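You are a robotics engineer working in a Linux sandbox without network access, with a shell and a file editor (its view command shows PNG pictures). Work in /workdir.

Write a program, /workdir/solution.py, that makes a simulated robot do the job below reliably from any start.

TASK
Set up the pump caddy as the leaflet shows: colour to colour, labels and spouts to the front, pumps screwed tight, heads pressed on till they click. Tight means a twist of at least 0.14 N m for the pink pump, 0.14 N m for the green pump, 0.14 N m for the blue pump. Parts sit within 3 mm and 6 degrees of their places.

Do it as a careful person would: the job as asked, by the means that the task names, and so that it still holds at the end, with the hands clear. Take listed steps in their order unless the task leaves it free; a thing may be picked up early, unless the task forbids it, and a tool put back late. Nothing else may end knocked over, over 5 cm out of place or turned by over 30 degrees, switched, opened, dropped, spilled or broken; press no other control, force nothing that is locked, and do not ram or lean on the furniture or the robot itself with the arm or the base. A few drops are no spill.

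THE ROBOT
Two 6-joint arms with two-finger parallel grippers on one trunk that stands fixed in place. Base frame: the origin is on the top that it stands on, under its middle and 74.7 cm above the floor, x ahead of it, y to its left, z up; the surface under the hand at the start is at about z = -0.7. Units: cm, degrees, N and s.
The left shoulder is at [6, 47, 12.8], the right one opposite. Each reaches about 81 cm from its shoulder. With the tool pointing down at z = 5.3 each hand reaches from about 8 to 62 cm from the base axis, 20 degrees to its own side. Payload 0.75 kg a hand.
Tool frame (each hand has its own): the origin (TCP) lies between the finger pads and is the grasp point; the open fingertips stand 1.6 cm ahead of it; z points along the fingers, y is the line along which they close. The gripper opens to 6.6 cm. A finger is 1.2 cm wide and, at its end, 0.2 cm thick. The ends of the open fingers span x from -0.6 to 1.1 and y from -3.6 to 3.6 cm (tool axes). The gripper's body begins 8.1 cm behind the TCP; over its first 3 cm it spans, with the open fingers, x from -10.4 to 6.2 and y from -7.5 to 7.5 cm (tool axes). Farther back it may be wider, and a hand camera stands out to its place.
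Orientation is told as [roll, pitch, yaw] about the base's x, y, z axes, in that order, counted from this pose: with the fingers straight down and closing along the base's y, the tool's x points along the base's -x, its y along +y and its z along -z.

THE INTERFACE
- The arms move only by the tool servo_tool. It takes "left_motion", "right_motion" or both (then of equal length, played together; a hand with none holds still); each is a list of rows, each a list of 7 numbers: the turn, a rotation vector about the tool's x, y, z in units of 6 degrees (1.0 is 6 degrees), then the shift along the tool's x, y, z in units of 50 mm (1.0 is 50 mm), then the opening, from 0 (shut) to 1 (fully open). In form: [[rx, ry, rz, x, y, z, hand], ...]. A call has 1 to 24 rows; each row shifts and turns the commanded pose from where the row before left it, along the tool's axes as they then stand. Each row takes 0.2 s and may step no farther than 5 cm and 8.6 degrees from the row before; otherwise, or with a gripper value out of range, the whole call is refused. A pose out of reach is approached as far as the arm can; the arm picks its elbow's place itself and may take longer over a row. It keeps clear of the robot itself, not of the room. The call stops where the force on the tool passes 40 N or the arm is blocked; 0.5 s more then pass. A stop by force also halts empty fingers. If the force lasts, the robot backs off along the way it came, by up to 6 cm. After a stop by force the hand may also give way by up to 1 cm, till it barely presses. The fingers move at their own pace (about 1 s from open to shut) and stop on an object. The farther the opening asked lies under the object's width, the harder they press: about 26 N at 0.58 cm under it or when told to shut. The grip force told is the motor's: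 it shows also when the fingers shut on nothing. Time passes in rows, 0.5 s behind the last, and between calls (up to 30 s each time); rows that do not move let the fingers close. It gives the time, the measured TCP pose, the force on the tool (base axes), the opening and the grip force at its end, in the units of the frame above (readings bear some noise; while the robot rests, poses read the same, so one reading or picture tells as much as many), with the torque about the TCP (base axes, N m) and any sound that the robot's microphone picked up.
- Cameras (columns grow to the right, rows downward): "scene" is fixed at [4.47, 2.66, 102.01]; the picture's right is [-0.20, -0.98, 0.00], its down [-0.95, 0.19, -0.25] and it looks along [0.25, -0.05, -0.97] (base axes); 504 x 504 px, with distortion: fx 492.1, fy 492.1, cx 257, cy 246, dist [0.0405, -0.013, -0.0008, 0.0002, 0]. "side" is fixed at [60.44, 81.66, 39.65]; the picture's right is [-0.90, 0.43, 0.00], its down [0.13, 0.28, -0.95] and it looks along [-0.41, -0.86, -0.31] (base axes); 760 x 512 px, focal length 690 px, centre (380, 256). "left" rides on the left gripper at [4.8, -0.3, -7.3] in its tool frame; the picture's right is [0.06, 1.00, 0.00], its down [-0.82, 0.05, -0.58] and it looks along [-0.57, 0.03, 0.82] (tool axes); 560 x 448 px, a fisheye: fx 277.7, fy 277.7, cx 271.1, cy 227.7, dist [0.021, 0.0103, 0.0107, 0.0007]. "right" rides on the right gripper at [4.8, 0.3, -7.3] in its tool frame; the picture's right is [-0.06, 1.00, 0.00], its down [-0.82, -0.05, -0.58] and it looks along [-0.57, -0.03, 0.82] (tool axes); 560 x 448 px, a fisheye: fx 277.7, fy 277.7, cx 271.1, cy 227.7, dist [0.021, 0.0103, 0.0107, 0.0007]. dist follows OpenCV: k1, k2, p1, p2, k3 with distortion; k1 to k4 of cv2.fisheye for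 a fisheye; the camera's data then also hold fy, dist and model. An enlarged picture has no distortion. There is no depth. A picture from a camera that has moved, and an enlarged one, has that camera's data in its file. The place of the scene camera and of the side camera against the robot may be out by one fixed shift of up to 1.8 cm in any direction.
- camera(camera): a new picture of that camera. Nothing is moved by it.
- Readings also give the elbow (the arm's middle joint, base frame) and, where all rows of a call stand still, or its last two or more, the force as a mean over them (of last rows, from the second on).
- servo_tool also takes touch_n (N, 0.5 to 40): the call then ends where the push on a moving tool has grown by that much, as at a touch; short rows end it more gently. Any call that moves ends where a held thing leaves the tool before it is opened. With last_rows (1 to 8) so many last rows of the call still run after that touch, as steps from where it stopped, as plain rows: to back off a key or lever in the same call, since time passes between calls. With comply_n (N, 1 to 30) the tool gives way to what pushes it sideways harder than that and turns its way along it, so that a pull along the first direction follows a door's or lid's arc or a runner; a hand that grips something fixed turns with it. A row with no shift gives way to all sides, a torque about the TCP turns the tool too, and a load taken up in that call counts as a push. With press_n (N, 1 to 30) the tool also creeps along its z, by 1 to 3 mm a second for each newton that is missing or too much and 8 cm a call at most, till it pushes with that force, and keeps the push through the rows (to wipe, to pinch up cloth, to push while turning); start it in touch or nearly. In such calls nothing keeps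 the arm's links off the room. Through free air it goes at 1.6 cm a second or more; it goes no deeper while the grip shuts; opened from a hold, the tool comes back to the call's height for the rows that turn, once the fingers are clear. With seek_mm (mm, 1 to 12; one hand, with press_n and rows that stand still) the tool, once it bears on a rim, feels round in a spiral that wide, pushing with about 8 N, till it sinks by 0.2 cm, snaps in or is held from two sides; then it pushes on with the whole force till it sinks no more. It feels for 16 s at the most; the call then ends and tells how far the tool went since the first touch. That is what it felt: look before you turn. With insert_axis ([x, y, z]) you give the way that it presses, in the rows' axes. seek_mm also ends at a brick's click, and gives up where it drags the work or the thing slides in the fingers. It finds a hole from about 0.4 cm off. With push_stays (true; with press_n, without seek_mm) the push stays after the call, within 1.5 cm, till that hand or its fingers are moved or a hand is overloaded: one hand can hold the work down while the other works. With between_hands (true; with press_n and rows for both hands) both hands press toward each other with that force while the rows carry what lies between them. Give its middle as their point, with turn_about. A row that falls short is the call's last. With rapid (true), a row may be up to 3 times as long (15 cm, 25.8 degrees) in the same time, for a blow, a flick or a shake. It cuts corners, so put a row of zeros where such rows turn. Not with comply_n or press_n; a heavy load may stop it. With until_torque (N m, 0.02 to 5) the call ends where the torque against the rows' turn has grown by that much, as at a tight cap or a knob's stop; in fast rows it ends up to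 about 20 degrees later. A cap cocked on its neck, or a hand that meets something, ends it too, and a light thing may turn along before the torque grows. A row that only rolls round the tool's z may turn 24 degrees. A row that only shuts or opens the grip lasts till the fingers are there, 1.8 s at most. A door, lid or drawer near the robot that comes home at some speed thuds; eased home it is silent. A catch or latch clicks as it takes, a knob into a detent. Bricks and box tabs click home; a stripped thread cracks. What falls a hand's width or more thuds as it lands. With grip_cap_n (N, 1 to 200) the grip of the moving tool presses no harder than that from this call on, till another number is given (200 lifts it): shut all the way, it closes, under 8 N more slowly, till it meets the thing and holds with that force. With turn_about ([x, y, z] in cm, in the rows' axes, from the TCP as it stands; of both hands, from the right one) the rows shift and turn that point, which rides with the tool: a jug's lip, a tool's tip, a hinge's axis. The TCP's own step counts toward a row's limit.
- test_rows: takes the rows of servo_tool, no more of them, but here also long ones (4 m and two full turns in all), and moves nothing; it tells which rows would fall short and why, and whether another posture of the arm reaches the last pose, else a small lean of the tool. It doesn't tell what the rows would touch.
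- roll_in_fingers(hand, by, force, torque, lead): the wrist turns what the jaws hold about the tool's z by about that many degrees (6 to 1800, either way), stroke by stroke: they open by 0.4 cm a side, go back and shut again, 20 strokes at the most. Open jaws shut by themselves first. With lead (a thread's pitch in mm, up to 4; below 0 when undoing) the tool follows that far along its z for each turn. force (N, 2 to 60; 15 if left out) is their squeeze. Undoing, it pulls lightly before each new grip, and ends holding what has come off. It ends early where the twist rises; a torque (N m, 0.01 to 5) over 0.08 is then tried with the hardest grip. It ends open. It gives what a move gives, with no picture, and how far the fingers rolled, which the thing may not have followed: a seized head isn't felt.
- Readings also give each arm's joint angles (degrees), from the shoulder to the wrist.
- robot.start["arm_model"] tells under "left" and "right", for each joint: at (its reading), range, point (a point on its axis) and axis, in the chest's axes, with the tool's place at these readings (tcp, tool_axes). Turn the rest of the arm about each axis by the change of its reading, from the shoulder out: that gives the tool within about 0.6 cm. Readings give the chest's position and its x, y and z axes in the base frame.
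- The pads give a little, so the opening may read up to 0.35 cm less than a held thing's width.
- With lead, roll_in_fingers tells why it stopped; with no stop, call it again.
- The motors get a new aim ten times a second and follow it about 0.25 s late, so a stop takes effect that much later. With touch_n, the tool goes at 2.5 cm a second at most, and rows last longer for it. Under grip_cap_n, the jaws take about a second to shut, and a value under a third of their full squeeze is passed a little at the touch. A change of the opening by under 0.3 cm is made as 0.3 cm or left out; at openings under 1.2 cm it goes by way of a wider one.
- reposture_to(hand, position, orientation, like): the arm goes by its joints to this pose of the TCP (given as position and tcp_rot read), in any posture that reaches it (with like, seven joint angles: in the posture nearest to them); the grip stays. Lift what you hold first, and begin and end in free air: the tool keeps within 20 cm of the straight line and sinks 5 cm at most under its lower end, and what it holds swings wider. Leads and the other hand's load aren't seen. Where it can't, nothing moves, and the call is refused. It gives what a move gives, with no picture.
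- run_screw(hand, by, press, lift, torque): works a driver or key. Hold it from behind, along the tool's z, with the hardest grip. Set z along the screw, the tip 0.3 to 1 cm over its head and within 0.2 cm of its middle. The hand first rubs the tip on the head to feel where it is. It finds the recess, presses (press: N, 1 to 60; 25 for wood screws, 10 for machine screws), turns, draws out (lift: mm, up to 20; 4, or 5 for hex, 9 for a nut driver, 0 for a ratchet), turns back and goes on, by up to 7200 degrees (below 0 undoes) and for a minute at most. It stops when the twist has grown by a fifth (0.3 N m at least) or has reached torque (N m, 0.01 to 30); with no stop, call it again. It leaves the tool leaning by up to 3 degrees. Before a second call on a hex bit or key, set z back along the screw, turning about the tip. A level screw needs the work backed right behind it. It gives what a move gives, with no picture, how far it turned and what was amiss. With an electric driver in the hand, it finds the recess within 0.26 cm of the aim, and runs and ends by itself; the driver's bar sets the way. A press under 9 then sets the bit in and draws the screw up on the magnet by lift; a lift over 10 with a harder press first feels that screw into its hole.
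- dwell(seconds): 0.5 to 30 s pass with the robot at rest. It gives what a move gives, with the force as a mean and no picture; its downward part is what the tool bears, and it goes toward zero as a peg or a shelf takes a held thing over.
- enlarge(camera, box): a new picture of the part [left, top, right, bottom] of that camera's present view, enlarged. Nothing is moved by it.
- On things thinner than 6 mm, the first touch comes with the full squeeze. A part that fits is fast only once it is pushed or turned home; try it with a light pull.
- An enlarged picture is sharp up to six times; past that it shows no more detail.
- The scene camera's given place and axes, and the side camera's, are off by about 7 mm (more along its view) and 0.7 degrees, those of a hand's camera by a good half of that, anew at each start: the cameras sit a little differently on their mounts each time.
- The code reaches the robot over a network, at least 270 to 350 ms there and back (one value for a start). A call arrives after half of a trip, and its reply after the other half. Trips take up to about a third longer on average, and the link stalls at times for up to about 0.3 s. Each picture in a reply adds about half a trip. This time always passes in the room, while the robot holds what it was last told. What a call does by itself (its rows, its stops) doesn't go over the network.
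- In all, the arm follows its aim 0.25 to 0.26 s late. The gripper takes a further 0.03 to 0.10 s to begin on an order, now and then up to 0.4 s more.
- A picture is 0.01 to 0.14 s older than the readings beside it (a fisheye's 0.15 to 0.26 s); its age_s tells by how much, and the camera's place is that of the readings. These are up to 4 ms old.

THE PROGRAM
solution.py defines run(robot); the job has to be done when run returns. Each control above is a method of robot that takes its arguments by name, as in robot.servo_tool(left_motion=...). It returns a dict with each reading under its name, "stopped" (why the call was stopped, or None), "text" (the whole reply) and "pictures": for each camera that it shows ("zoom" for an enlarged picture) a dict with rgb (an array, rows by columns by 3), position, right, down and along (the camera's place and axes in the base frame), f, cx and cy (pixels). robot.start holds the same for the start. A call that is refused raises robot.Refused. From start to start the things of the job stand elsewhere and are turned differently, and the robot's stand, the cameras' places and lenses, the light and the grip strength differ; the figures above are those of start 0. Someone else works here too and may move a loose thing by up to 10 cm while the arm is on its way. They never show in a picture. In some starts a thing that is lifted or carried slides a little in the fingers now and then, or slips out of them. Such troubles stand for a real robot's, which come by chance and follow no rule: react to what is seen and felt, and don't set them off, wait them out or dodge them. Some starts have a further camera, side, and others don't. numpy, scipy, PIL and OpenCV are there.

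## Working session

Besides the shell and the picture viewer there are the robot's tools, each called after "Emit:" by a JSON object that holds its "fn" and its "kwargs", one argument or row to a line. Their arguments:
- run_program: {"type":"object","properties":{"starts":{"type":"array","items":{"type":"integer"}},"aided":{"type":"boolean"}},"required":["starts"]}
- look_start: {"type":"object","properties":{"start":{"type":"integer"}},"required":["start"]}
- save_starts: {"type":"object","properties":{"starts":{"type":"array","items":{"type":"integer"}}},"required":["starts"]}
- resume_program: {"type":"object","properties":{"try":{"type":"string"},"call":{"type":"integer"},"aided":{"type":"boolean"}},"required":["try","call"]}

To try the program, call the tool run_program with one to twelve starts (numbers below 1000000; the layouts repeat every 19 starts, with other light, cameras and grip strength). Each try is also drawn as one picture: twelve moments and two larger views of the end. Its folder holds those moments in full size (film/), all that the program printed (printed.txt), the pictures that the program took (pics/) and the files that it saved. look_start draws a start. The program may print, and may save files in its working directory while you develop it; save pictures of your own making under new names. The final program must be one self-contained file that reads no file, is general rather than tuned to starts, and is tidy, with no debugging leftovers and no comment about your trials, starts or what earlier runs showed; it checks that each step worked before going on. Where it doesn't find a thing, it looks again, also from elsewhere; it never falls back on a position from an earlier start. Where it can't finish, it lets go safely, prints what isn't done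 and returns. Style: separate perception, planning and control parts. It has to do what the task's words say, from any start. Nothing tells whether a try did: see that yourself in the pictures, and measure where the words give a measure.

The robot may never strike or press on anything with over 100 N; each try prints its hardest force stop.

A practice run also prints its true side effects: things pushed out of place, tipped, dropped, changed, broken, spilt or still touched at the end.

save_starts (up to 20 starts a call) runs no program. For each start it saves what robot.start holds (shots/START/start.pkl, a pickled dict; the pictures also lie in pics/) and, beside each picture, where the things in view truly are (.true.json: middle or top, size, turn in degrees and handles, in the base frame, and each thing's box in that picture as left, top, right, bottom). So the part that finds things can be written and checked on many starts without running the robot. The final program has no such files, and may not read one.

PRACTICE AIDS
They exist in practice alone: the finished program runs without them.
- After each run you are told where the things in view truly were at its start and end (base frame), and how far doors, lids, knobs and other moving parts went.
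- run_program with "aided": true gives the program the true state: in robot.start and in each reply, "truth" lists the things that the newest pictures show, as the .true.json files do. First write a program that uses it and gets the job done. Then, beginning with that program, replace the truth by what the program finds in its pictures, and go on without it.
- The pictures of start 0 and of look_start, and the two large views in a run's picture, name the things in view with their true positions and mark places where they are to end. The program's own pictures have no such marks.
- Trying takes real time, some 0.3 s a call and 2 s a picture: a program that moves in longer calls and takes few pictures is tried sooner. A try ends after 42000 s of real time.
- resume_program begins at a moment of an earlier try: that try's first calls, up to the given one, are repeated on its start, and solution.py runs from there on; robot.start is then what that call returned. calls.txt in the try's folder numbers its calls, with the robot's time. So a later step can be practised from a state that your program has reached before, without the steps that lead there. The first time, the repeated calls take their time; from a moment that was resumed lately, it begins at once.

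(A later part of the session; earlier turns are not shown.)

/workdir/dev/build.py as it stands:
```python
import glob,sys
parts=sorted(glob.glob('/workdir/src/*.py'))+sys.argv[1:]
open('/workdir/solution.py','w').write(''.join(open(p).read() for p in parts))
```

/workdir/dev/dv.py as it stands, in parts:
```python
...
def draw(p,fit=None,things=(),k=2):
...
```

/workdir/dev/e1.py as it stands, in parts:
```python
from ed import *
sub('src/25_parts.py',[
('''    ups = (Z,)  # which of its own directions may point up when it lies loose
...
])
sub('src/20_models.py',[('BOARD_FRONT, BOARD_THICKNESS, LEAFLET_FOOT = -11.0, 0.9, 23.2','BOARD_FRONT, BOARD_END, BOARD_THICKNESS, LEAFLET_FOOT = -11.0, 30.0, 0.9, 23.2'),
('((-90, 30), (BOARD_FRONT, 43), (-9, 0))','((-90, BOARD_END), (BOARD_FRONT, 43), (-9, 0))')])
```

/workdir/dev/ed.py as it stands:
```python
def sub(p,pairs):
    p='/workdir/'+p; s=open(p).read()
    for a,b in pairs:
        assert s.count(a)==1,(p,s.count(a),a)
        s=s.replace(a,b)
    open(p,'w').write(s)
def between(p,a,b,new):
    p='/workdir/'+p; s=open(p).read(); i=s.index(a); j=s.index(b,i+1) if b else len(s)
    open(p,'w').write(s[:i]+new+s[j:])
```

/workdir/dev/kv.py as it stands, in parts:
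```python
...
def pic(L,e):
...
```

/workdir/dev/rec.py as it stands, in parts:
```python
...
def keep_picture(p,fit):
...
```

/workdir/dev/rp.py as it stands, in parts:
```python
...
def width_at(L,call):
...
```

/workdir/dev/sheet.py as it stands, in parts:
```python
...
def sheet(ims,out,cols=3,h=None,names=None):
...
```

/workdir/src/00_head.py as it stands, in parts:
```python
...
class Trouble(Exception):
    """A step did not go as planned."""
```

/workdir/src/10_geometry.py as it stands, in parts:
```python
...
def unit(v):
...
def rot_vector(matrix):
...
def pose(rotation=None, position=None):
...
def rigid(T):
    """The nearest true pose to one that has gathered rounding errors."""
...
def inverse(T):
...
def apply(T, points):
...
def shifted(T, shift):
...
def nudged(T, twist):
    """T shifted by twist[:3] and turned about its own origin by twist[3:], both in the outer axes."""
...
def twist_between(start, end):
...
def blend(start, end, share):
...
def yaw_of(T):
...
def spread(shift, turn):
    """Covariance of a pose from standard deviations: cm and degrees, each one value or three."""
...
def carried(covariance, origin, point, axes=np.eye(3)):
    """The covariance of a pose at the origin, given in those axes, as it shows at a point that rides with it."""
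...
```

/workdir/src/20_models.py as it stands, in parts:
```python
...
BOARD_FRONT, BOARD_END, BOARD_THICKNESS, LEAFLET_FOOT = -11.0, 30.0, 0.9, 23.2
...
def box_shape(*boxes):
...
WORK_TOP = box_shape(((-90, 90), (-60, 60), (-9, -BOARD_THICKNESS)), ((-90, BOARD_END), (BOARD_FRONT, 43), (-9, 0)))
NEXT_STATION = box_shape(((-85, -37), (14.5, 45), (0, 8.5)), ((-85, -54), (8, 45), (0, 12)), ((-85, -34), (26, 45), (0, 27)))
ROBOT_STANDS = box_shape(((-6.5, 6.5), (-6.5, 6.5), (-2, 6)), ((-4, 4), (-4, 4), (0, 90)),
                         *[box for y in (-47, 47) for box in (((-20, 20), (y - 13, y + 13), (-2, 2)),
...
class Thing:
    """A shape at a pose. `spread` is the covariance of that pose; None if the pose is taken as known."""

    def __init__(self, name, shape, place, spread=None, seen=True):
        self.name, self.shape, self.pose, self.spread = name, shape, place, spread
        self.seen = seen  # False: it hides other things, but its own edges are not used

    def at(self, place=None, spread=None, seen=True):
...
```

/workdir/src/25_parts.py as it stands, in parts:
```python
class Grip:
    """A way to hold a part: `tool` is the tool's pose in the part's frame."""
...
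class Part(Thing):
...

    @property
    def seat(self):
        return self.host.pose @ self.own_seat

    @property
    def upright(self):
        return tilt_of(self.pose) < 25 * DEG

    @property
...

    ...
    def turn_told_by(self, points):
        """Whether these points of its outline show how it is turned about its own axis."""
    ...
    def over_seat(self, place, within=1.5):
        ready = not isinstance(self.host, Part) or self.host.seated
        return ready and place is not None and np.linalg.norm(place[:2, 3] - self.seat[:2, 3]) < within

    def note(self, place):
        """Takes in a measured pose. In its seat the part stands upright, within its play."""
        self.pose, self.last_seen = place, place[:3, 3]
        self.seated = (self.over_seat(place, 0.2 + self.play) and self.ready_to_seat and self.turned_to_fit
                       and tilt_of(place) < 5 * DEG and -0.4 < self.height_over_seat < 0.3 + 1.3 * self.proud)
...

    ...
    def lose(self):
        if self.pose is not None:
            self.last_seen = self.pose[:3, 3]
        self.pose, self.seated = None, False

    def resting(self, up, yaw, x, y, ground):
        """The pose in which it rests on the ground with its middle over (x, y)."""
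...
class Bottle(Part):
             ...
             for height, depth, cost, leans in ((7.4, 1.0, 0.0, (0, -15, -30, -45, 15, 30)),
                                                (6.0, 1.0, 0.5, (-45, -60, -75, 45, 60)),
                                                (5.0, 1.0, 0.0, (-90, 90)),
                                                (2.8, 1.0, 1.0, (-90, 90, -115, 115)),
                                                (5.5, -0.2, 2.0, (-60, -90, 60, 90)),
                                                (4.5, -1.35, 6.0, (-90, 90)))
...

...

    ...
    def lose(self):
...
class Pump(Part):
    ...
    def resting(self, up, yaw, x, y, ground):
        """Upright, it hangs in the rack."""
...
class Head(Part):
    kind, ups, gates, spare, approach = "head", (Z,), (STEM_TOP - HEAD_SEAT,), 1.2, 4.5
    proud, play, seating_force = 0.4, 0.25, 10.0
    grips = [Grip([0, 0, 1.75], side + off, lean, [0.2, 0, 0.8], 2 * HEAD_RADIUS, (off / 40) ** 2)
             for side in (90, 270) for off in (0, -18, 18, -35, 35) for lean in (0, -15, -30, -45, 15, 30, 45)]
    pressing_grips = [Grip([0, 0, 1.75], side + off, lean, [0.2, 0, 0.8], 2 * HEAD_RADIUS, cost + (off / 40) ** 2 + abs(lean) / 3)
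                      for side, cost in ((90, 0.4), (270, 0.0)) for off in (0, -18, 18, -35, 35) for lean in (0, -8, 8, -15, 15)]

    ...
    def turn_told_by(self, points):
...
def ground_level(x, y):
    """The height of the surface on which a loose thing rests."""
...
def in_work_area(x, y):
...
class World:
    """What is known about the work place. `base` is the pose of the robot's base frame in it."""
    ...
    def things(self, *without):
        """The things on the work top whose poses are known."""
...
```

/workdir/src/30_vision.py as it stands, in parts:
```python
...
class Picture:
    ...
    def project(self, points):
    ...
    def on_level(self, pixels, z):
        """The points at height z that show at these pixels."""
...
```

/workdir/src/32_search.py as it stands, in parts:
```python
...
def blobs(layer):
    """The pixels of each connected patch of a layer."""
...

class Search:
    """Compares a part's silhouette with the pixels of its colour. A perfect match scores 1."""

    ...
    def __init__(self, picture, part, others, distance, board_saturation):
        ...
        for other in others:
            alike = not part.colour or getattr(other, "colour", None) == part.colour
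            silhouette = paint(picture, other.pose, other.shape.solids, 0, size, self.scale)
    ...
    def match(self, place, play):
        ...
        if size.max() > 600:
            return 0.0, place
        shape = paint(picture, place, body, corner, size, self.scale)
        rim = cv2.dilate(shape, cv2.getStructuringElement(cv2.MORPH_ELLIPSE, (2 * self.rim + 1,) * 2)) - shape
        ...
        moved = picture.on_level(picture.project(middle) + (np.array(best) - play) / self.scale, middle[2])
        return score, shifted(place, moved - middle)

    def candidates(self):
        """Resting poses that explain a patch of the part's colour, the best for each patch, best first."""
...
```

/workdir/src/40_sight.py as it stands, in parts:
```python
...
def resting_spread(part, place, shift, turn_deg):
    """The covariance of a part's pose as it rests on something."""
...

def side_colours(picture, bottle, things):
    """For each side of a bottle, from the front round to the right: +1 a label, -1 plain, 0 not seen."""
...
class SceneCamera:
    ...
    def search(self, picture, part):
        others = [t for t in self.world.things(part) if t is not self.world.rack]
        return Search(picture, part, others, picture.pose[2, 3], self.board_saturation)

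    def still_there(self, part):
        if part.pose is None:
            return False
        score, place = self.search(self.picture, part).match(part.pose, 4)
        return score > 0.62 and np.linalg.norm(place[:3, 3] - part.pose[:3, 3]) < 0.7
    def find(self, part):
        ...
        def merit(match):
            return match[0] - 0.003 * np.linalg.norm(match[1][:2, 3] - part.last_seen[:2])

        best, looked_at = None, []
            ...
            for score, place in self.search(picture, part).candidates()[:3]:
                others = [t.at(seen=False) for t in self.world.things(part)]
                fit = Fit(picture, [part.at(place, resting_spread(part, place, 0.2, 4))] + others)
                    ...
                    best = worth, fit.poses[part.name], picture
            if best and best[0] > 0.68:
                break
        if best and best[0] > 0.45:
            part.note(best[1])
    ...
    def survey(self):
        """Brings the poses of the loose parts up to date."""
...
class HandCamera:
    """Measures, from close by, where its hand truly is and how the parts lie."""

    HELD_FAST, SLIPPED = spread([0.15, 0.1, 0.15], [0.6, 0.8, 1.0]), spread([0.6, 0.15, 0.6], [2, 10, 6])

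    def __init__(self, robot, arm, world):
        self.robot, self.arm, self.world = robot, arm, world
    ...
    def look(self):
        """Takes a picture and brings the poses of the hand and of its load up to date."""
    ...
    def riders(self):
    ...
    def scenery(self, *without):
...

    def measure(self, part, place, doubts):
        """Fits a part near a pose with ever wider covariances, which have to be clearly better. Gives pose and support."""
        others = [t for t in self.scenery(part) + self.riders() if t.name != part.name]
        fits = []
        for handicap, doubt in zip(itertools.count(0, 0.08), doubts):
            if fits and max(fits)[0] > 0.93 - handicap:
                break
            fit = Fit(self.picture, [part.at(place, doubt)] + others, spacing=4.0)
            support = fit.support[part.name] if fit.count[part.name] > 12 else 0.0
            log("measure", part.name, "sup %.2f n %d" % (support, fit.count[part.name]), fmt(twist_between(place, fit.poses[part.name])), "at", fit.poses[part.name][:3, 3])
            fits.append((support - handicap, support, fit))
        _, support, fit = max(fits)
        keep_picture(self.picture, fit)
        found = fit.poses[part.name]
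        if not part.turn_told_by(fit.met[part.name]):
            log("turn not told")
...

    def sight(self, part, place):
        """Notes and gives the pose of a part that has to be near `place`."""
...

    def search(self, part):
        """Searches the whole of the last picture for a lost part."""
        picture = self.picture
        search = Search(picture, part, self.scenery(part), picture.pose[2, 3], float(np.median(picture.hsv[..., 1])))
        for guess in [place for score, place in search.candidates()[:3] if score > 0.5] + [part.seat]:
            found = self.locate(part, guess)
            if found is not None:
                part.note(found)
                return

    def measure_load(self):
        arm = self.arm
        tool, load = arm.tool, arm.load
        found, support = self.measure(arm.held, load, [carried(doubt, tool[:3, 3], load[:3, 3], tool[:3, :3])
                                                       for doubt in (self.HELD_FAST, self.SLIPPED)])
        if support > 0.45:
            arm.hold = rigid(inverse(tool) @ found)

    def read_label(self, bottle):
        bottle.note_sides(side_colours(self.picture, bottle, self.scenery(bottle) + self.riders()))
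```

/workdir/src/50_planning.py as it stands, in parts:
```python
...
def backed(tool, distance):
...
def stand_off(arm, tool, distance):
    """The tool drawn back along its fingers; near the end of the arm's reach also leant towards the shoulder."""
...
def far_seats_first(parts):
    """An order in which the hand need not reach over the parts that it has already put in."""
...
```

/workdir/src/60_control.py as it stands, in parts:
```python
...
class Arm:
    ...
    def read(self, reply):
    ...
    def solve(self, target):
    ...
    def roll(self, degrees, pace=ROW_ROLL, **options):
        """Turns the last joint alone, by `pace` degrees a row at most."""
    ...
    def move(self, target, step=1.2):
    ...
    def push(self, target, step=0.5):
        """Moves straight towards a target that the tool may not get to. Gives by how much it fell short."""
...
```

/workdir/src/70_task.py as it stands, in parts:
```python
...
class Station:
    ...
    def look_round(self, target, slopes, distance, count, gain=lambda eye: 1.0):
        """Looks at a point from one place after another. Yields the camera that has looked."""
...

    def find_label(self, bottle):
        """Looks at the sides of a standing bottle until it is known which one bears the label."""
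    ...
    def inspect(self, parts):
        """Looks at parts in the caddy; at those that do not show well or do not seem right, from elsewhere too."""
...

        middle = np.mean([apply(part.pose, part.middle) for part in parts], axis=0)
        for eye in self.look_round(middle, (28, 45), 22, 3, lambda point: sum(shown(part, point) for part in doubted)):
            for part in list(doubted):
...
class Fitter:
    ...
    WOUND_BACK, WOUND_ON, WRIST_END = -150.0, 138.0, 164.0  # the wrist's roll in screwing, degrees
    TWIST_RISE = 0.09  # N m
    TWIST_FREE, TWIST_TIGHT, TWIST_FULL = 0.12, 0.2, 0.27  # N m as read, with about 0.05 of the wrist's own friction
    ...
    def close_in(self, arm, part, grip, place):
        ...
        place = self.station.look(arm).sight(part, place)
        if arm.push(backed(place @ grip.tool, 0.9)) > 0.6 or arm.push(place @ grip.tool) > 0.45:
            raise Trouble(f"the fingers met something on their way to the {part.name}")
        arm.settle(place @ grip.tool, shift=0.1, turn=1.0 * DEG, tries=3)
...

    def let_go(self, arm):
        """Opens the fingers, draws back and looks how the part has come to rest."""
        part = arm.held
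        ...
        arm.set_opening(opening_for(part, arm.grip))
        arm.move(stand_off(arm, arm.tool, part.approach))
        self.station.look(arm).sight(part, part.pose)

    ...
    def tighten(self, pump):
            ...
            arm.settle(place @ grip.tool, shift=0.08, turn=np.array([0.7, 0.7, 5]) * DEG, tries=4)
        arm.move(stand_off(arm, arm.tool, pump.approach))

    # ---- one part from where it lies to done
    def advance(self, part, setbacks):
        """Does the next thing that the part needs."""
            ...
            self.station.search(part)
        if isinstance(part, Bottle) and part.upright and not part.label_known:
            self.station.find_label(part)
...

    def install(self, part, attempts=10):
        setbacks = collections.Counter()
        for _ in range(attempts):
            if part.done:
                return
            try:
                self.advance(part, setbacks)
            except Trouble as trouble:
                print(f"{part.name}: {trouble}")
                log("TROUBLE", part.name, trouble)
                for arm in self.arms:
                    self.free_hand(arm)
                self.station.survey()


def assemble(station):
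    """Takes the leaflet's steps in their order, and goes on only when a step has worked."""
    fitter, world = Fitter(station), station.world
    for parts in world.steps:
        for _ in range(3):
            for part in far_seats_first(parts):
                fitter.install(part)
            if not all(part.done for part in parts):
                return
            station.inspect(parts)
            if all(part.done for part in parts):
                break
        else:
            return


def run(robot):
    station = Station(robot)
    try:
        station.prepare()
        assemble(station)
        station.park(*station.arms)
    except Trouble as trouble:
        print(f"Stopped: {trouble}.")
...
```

View /workdir/v/a.png

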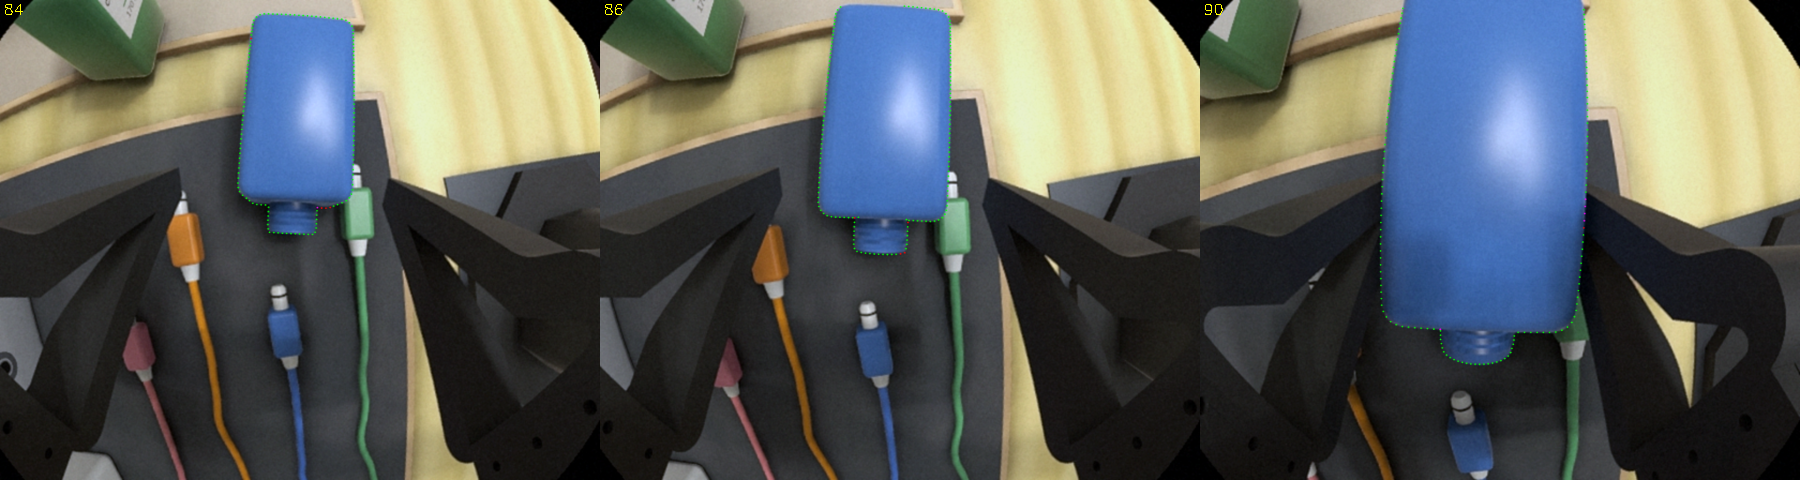

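```bash
cd /workdir/dev && cat > e2.py <<'E'
from ed import *
sub('src/20_models.py',[
('''NEXT_STATION = box_shape(((-85, -37), (14.5, 45), (0, 8.5)), ((-85, -54), (8, 45), (0, 12)), ((-85, -34), (26, 45), (0, 27)))
''','''NEXT_STATION = box_shape(((-85, -37), (14.5, 45), (0, 8.5)), ((-85, -54), (8, 45), (0, 12)),  # its two devices
                         ((-85, -34), (26, 45), (0, 27)), ((-85, -37), (BOARD_FRONT, 15), (0, 1.5)))  # leaflet, tubes
'''),
('''    """A shape at a pose. `spread` is the covariance of that pose; None if the pose is taken as known."""

''','''    """A shape at a pose. `spread` is the covariance of that pose; None if the pose is taken as known."""

    colour = None

''')])
sub('src/25_parts.py',[
('(6.0, 1.0, 0.5, (-45','(5.8, 0.4, 0.5, (-45'),('(5.0, 1.0, 0.0, (-90','(4.8, 0.5, 0.0, (-90'),('(2.8, 1.0, 1.0,','(2.8, 0.4, 1.0,'),
('(5.5, -0.2, 2.0,','(5.5, -0.4, 2.0,'),
('''    @property
    def ready_to_seat(self):
        return True
''','''    @property
    def host_in_place(self):
        return not isinstance(self.host, Part) or self.host.seated and self.host.host_in_place

    @property
    def ready_to_seat(self):
        return True
'''),
('''        ready = not isinstance(self.host, Part) or self.host.seated
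        return ready and place''','''        return self.host_in_place and place'''),
('''        self.pose, self.last_seen = place, place[:3, 3]
''','''        self.pose, self.last_seen = place, apply(place, self.middle)
'''),
('''            self.last_seen = self.pose[:3, 3]
''','''            self.last_seen = apply(self.pose, self.middle)
'''),
])
sub('src/32_search.py',[
('getattr(other, "colour", None) == part.colour','other.colour == part.colour'),
])
between('src/32_search.py','    def candidates(self):',None,'''    def trials(self, pixel, up, ground, play):
        """The matches of the part turned every way, as it rests on that ground and shows about this pixel."""
        part = self.part
        x, y, _ = self.picture.on_level(pixel, apply(part.resting(up, 0, 0, 0, ground), part.middle)[2])
        period = part.period if abs(up[2]) == 1 else part.FULL_TURN
        return [self.match(part.resting(up, yaw, x, y, ground), play) for yaw in np.arange(0, max(period, 0.1), 15 * DEG)]

    def polish(self, place, twists):
        """The best match after trying each twist about the part's middle either way."""
        best = self.match(place, 3)
        for twist in twists:
            middle = best.place @ pose(position=self.part.middle)
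            tried = [self.match(nudged(middle, way * twist) @ pose(position=-self.part.middle), 3) for way in (-1, 1)]
            best = best_first([best] + tried)[0]
        return best

    def candidates(self):
        """The usual resting poses that explain a patch of the part's colour, best first."""
        part, found = self.part, []
        for pixels, up in itertools.product(blobs(self.own), part.ups):
            centre = (pixels.mean(0) + 0.5) / self.scale - 0.5
            x, y, _ = self.picture.on_level(centre, apply(part.resting(up, 0, 0, 0, 0), part.middle)[2])
            if len(pixels) < (1.0 if part.colour else 3.0) * (self.rim / self.RIM) ** 2 or not in_work_area(x, y - 6):
                continue
            tried = self.trials(centre, up, ground_level(x, y), np.minimum(np.ptp(pixels, axis=0) // 2 + 2, 60))
            fitting = [match for match in tried if match.score > 0.3 and in_work_area(*apply(match.place, part.middle)[:2])]
            found += [self.polish(match.place, [np.r_[0, 0, 0, Z * step * DEG] for step in (6, 2.5)])
                      for match in best_first(fitting)[:1]]
        return best_first(found)

    def askew(self, middle):
        """Poses of any kind that explain the pixels about a point, best first."""
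        pixel, ground = self.picture.project(middle), ground_level(*middle[:2])
        tried = [match for up in self.part.all_ups for level in {ground, min(ground, 0.0)}
                 for match in self.trials(pixel, up, level, 4 * self.rim)]
        nearer = unit(self.picture.pose[:3, 3] - middle)
        twists = np.vstack([np.r_[nearer, 0, 0, 0], np.c_[np.zeros((3, 3)), np.eye(3) * 8 * DEG]])
        return best_first([self.polish(match.place, np.vstack([twists, twists / 2])) for match in best_first(tried)[:30]])
''')
sub('src/32_search.py',[
('''class Search:
''','''Match = collections.namedtuple("Match", "score place")


def best_first(matches):
    return sorted(matches, key=lambda match: -match.score)


class Search:
'''),
('            return 0.0, place\n','            return Match(0.0, place)\n'),
('        return score, shifted(place, moved - middle)','        return Match(score, shifted(place, moved - middle))'),
])
sub('src/40_sight.py',[
('''def side_colours(''','''def fit_part(picture, part, place, doubts, others):
    """Fits a part near a pose with ever wider covariances, which have to be clearly better. The score is the support."""
    best, best_worth = None, -math.inf
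    for handicap, doubt in zip(itertools.count(0, 0.08), doubts):
        if best_worth > 0.93 - handicap:
            break
        fit = Fit(picture, [part.at(place, doubt)] + [t.at(seen=False) for t in others if t.name != part.name], spacing=4.0)
        support = fit.support[part.name] if fit.count[part.name] > 12 else 0.0
        log("measure", part.name, "sup %.2f n %d" % (support, fit.count[part.name]), fmt(twist_between(place, fit.poses[part.name])), "at", fit.poses[part.name][:3, 3])
        found = fit.poses[part.name]
        if not part.turn_told_by(fit.met[part.name]):
            found = found @ pose(rot(Z * yaw_of(inverse(found) @ place)))
        if support - handicap > best_worth:
            best, best_worth = Match(support, found), support - handicap
            kept = fit  # DEV
    keep_picture(picture, kept)
    return best


def side_colours('''),
('''            return match[0] - 0.003 * np.linalg.norm(match[1][:2, 3] - part.last_seen[:2])
''','''            return match.score - 0.003 * np.linalg.norm((apply(match.place, part.middle) - part.last_seen)[:2])
'''),
])
between('src/40_sight.py','                others = [t.at(seen=False) for t in self.world.things(part)]','            if best and best[0] > 0.68:','''                doubts = [resting_spread(part, place, shift, 4) for shift in (0.2, 0.5)]
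                support, found = fit_part(picture, part, place, doubts, self.world.things())
                worth = merit(Match(0.4 * score + 0.6 * support, place))
                log(part.name, "cand %.2f sup %.2f" % (score, support), found[:3, 3], found[2, :3])
                if (score > 0.55 or support > 0.8) and (not best or worth > best[0]):
                    best = worth, found, picture
''')
sub('src/40_sight.py',[('if best and best[0] > 0.45:','if best and best[0] > 0.4:')])
between('src/40_sight.py','    def measure(self, part, place, doubts):','    def sight(self','''    def measure(self, part, place, doubts):
        """Fits a part that is not in the hand; the doubt about the camera's pose adds to those about its own."""
        seen_from = carried(self.doubt, self.picture.pose[:3, 3], place[:3, 3])
        return fit_part(self.picture, part, place, [doubt + seen_from for doubt in doubts], self.scenery() + self.riders())

    def measure_at_rest(self, part, place, shift=0.3, turn_deg=3.0):
        doubts = [resting_spread(part, place, k * shift, k * turn_deg) for k in (1, 3)]
        return self.measure(part, place, doubts + [loose_spread(part, place, 1.5 * shift, 2 * turn_deg)])

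    def locate(self, part, place, shift=0.3, turn_deg=3.0):
        """The pose of a part that rests near `place`, level or else askew; None if it does not show there."""
        support, found = self.measure_at_rest(part, place, shift, turn_deg)
        return found if support > self.LEAST_SUPPORT else None

''')
between('src/40_sight.py','''    def search(self, part):
        """Searches the whole''','    def read_label','''    def search(self, part):
        """Searches the whole of the last picture for a part, however it lies. Gives its pose or None."""
        picture, world = self.picture, self.world
        search = Search(picture, part, world.things(part, world.rack) + self.riders(), picture.pose[2, 3],
                        float(np.median(picture.hsv[..., 1])))
        believed = [] if part.pose is None else [part.pose]
        guesses = [match.place for match in search.candidates()[:3] if match.score > 0.4]
        suspects = [apply(place, part.middle) for place in believed + guesses[:1]]

        def fits():
            for place in believed + guesses + ([part.seat] if part.host_in_place else []):
                yield self.measure_at_rest(part, place)
            for middle in suspects if suspects and np.ptp(suspects, axis=0).max() > 3 else suspects[-1:]:
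                for _, place in search.askew(middle)[:10]:
                    yield self.measure(part, place, [loose_spread(part, place, 0.4, 6)])

        best = Match(self.LEAST_SUPPORT, None)
        for match in fits():
            best = match if match.score > best.score + 0.04 else best
            if best.score > 0.85:
                break
        return best.place

    def measure_load(self):
        arm = self.arm
        tool, load = arm.tool, arm.load
        doubts = [carried(doubt, tool[:3, 3], load[:3, 3], tool[:3, :3]) for doubt in (self.HELD_FAST, self.SLIPPED)]
        support, found = fit_part(self.picture, arm.held, load, doubts, self.scenery() + self.riders())
        if support > 0.45:
            arm.hold = rigid(inverse(tool) @ found)

''')
sub('src/40_sight.py',[
('''def fit_part(''','''def loose_spread(part, place, shift, turn_deg):
    """The covariance of the pose of a part that may lie in any way."""
    return carried(spread(shift, turn_deg), apply(place, part.middle), place[:3, 3])


def fit_part('''),
('''[0.6, 0.15, 0.6], [2, 10, 6])
''','''[0.6, 0.15, 0.6], [2, 10, 6])
    LEAST_SUPPORT = 0.55
'''),
('''        others = [t for t in self.world.things(part) if t is not self.world.rack]
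        return Search(picture, part, others, picture''','''        return Search(picture, part, self.world.things(part, self.world.rack), picture'''),
])
between('src/70_task.py','    def search(self, part):','    def find_label','''    def examine(self, part):
        """Looks at a part from close by until two views agree on how it lies. If none do, it is lost."""
        for eye in self.look_round(part.last_seen, (15, 35), 21, 3):
            found = eye.search(part)
            log("examine", part.name, None if found is None else (found[:3, 3], found[2, :3]))
            if found is not None:
                agreed = abs(apply(found, part.shape.vertices) - apply(part.pose, part.shape.vertices)).max() < 0.9
                if not agreed:
                    part.lose()
                part.note(found)
                if isinstance(part, Bottle):
                    eye.read_label(part)
                if agreed:
                    return
        part.lose()

    def search(self, part):
        """Finds a part anew: from above, then with the hand cameras near its last place and all over the work top."""
        self.survey()
        if part.seated:
            self.inspect([part])
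        elif part.pose is not None:
            self.examine(part)
        points = sorted(self.SEARCH_POINTS, key=lambda point: np.linalg.norm(point - part.last_seen[:2]))
        for point, count in [(part.last_seen[:2], 3)] + [(point, 1) for point in points]:
            for eye in self.look_round(np.r_[point, 4], (20, 45), 23, count) if part.pose is None else ():
                found = eye.search(part)
                if found is not None:
                    part.note(found)
                    self.examine(part)
                if part.pose is not None:
                    break
        if part.pose is None:
            raise Trouble(f"the {part.name} is not to be found")

''')
sub('src/70_task.py',[
('''        middle = np.mean([apply(part.pose, part.middle) for part in parts], axis=0)
''','''        middle = np.mean([part.last_seen for part in parts], axis=0)
'''),
('''        if arm.push(backed(place @ grip.tool, 0.9)) > 0.6 or arm.push(place @ grip.tool) > 0.45:
''','''        lag = arm.push(backed(place @ grip.tool, 0.9))
        if lag > 0.7 or arm.push(place @ grip.tool) > max(0.45, lag + 0.3):
'''),
('''    def let_go(self, arm):
''','''    def draw_back(self, arm, part):
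        """Draws the open hand back from a part, and makes sure that the part does not come along on a finger."""
        tool, place = arm.tool, part.pose
        clear = stand_off(arm, tool, part.approach)
        for shake in (part.clings, True, True):
            for way in (1, -1) if shake else ():
                arm.roll(way * math.copysign(self.SHAKE, self.WOUND_ON - arm.solve(tool) @ arm.kinematics.roll))
            arm.move(blend(tool, clear, 1.6 / part.approach))
            eye = self.station.look(arm)
            along = arm.tool @ inverse(tool) @ place
            found = eye.locate(part, along)
            if found is None or np.linalg.norm((found - along)[:3, 3]) > 0.7:
                break
            log("CLINGS", part.name, (found - along)[:3, 3])
            arm.push(tool)
        arm.move(clear)

    def let_go(self, arm):
'''),
('''        arm.move(stand_off(arm, arm.tool, part.approach))
        self.station.look(arm).sight(part, part.pose)''','''        self.draw_back(arm, part)
        self.station.look(arm).sight(part, part.pose)'''),
('''        arm.move(stand_off(arm, arm.tool, pump.approach))
''','''        self.draw_back(arm, pump)
'''),
('''    TWIST_RISE = 0.09''','''    SHAKE = 14.0  # degrees by which the open hand rolls to and fro to come free of a part
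    TWIST_RISE = 0.09'''),
('''        if part.pose is None:
            self.station.search(part)
        if isinstance(part, Bottle) and part.upright''','''        if isinstance(part, Bottle) and part.upright'''),
])
between('src/70_task.py','    def install(self, part','def run(robot)','''    def install(self, part, attempts=10):
        """Works on a part until it is done, or the same thing has gone wrong again and again."""
        setbacks, troubles, unsure = collections.Counter(), collections.Counter(), False
        for _ in range(attempts):
            try:
                if unsure or part.pose is None:
                    self.station.take_stock(part)
                if part.host_in_place and not part.done:
                    self.advance(part, setbacks)
                unsure = False
            except Trouble as trouble:
                print(f"Setback: {trouble}.")
                log("TROUBLE", part.name, trouble)
                troubles[str(trouble)] += 1
                unsure = True
                for arm in self.arms:
                    self.free_hand(arm)
            if part.done and not unsure or not part.host_in_place or max(troubles.values(), default=0) > 2:
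                return


def assemble(station):
    """Takes the leaflet's steps in their order, and goes on only when a step has worked."""
    fitter, steps = Fitter(station), station.world.steps
    rounds = [0] * len(steps)
    while True:
        step = next((k for k, parts in enumerate(steps) if not all(part.done for part in parts)), None)
        if step is None or rounds[step] == 3:
            return
        rounds[step] += 1
        for part in far_seats_first(steps[step]):
            if not part.done:
                fitter.install(part)
        if all(part.done for part in steps[step]):
            station.inspect(steps[step])


''')
sub('src/70_task.py',[('''    def find_label(self''','''    def take_stock(self, part):
        """After a mishap with a part: finds it, and looks whether the parts in the caddy have stayed there."""
        self.search(part)
        others = [other for other in self.world.parts if other.seated and other.host is self.world.caddy and other is not part]
        if others:
            self.inspect(others)

    def find_label(self''')])
E
python3 e2.py && cat > t28.py <<'E'
# any-orientation search on recorded hand pictures
from rp import *
import types
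run,name=sys.argv[1:3]; calls=[int(c) for c in sys.argv[3].split(',')]; L,K=load(run); ims=[]; VERBOSE[0]=len(sys.argv)>4
for c in calls:
    e=[e for e in K if e['call']==c][-1]; W=World(COLOURS,np.eye(4)); P={n:T for n,T,_ in e['things']}
    for p in W.parts: p.pose=P.get(p.name)
    part=[p for p in W.parts if p.name==name][0]
    arm=types.SimpleNamespace(held=None,width=width_at(L,c),tool=P['fingers'])
    eye=HandCamera(None,arm,W); eye.picture=pic(L,e); eye.doubt=spread(0.1,0.2); t0=time.time()
    f=eye.search(part); print(c,None if f is None else (apply(f,part.middle),f[2,:3],'%.2f'%eye.measure_at_rest(part,f).score),'%.1fs'%(time.time()-t0))
    ims.append(draw(eye.picture,None,[part.at(f)] if f is not None else []))
sheet(ims,'/workdir/v/a.png',3,400,[str(c) for c in calls])
E
python3 t28.py 017_start44 "blue bottle" 101,132,141
```

```text
101 (array([-17.06,  -1.02,   3.24]), array([ 0.72, -0.69,  0.03]), '0.94') 2.2s
132 (array([-17.10,  -1.00,   3.15]), array([ 0.71, -0.71,  0.00]), '0.93') 2.4s
141 (array([-17.12,  -0.99,   3.17]), array([ 0.71, -0.70, -0.01]), '0.90') 2.0s
```

```bash
cd /workdir/dev && cat > e3.py <<'E'
from ed import *
sub('src/25_parts.py',[
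('''    kind, ups, gates, spare, approach = "head", (Z,), (STEM_TOP - HEAD_SEAT,), 1.2, 4.5
''','''    kind, gates, spare, approach = "head", (STEM_TOP - HEAD_SEAT,), 1.2, 4.5
    flanks = (unit([1, 0.21, 0.2]), unit([-1, 0.21, 0.2]))
'''),
('''    pressing_grips =''','''    grips += [Grip([0, (HEAD_RADIUS - SPOUT_REACH) / 2, 1.75], end, lean, [0.3, 0, 1.5], HEAD_RADIUS + SPOUT_REACH, 8.0)
              for end in (0, 180) for lean in (-50, 50, -125, 125)]  # from end to end, to roll over one that has fallen
    pressing_grips ='''),
])
E
python3 e3.py; cat > drop.py <<'E'

# dev only: open the fingers in the middle of some carries
_play=Arm.play; BUDGET={}; RNG=[None]
def _dropping(self,moves,**options):
    part=self.held
    if RNG[0] is None: RNG[0]=np.random.default_rng(int(self.robot.start['pictures']['scene']['rgb'].sum()))
    if part is not None and len(moves)>3 and not part.caught:
        if part.name not in BUDGET: BUDGET[part.name]=RNG[0].integers(*DROP_ROWS[part.kind]) if RNG[0].random()<DROP_P[part.kind] else None
        left=BUDGET[part.name]
        if left is not None and left>=len(moves): BUDGET[part.name]-=len(moves)
        elif left is not None:
            BUDGET[part.name]=None
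            if left>18: _play(self,moves[:left-10]); moves=moves[left-10:]; left=10
            moves=(list(moves)+[np.eye(4)]*3)[:left+3]
            rows=[np.r_[rot_vector(T[:3,:3])/(6*DEG),T[:3,3]/5,0 if k<left else min(1,(self.width+.8)/6.6)].tolist() for k,T in enumerate(moves)]
            self.read(self.robot.servo_tool(**{self.side+'_motion':rows}))
            log('DROP',part.name,self.load[:3,3])
            self.read(self.robot.servo_tool(**{self.side+'_motion':[[0]*7]}))
            self.aim=rigid(functools.reduce(np.matmul,moves,self.aim)); self.aim_age=math.inf
            return 'dropped'
    return _play(self,moves,**options)
Arm.play=_dropping
DROP_ROWS={'trough':(4,26),'bottle':(4,28),'pump':(12,32),'head':(4,26)}
DROP_P={'trough':1,'bottle':1,'pump':.34,'head':.5}
E
(python3 t27.py p 1 12 v | grep -v missing > /tmp/b.txt & python3 t27.py h 2 8 v | grep -v missing > /tmp/e.txt; wait); cat /tmp/b.txt /tmp/e.txt
```

```text
L8 green pump (-4,10) yaw 11: R45@0.8/4.7 14s
L9 green pump (24,-9) yaw 101: R-85@0.8/6.4>(4,16)L30@0.8/1.7 15s
L16 green pump (10,-3) yaw -147: R-30@0.8/1.3 1s
L11 green pump (7,10) yaw -37: R85@0.8/8.0>(4,16)L30@0.8/1.7 14s
L10 blue pump (14,10) yaw -21: R60@0.8/6.2 14s
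L10 blue pump (22,13) yaw 80: FAIL 14s
L11 pink pump (12,11) yaw -102: R60@0.8/6.8 16s
L17 pink pump (10,-9) yaw 153: L60@0.8/5.2 15s
L8 blue pump (21,13) yaw 148: R-60@0.8/4.0 13s
L5 pink pump (-12,11) yaw -31: L60@0.8/6.1 15s
L2 green pump (-1,8) yaw -26: FAIL 14s
L10 green pump (-15,-3) yaw 62: L-85@0.8/7.1>(-11,11)R30@0.8/1.9 14s
fails 2 of 12
L15 pink head (-2,11) yaw -44: FAIL 32s
L1 blue head (-7,-9) yaw 180: FAIL 30s
L3 green head (14,0) yaw -136: FAIL 27s
L3 green head (23,10) yaw -165: FAIL 27s
L17 blue head (-6,13) yaw -15: FAIL 25s
L9 blue head (13,1) yaw -65: FAIL 27s
L9 green head (4,13) yaw -58: FAIL 26s
L1 blue head (15,2) yaw 41: FAIL 29s
fails 8 of 8
```

```bash
cd /workdir && python3 dev/build.py dev/rec.py dev/drop.py && python3 -c "import ast;ast.parse(open('solution.py').read())"
```

```text
(no output)
```

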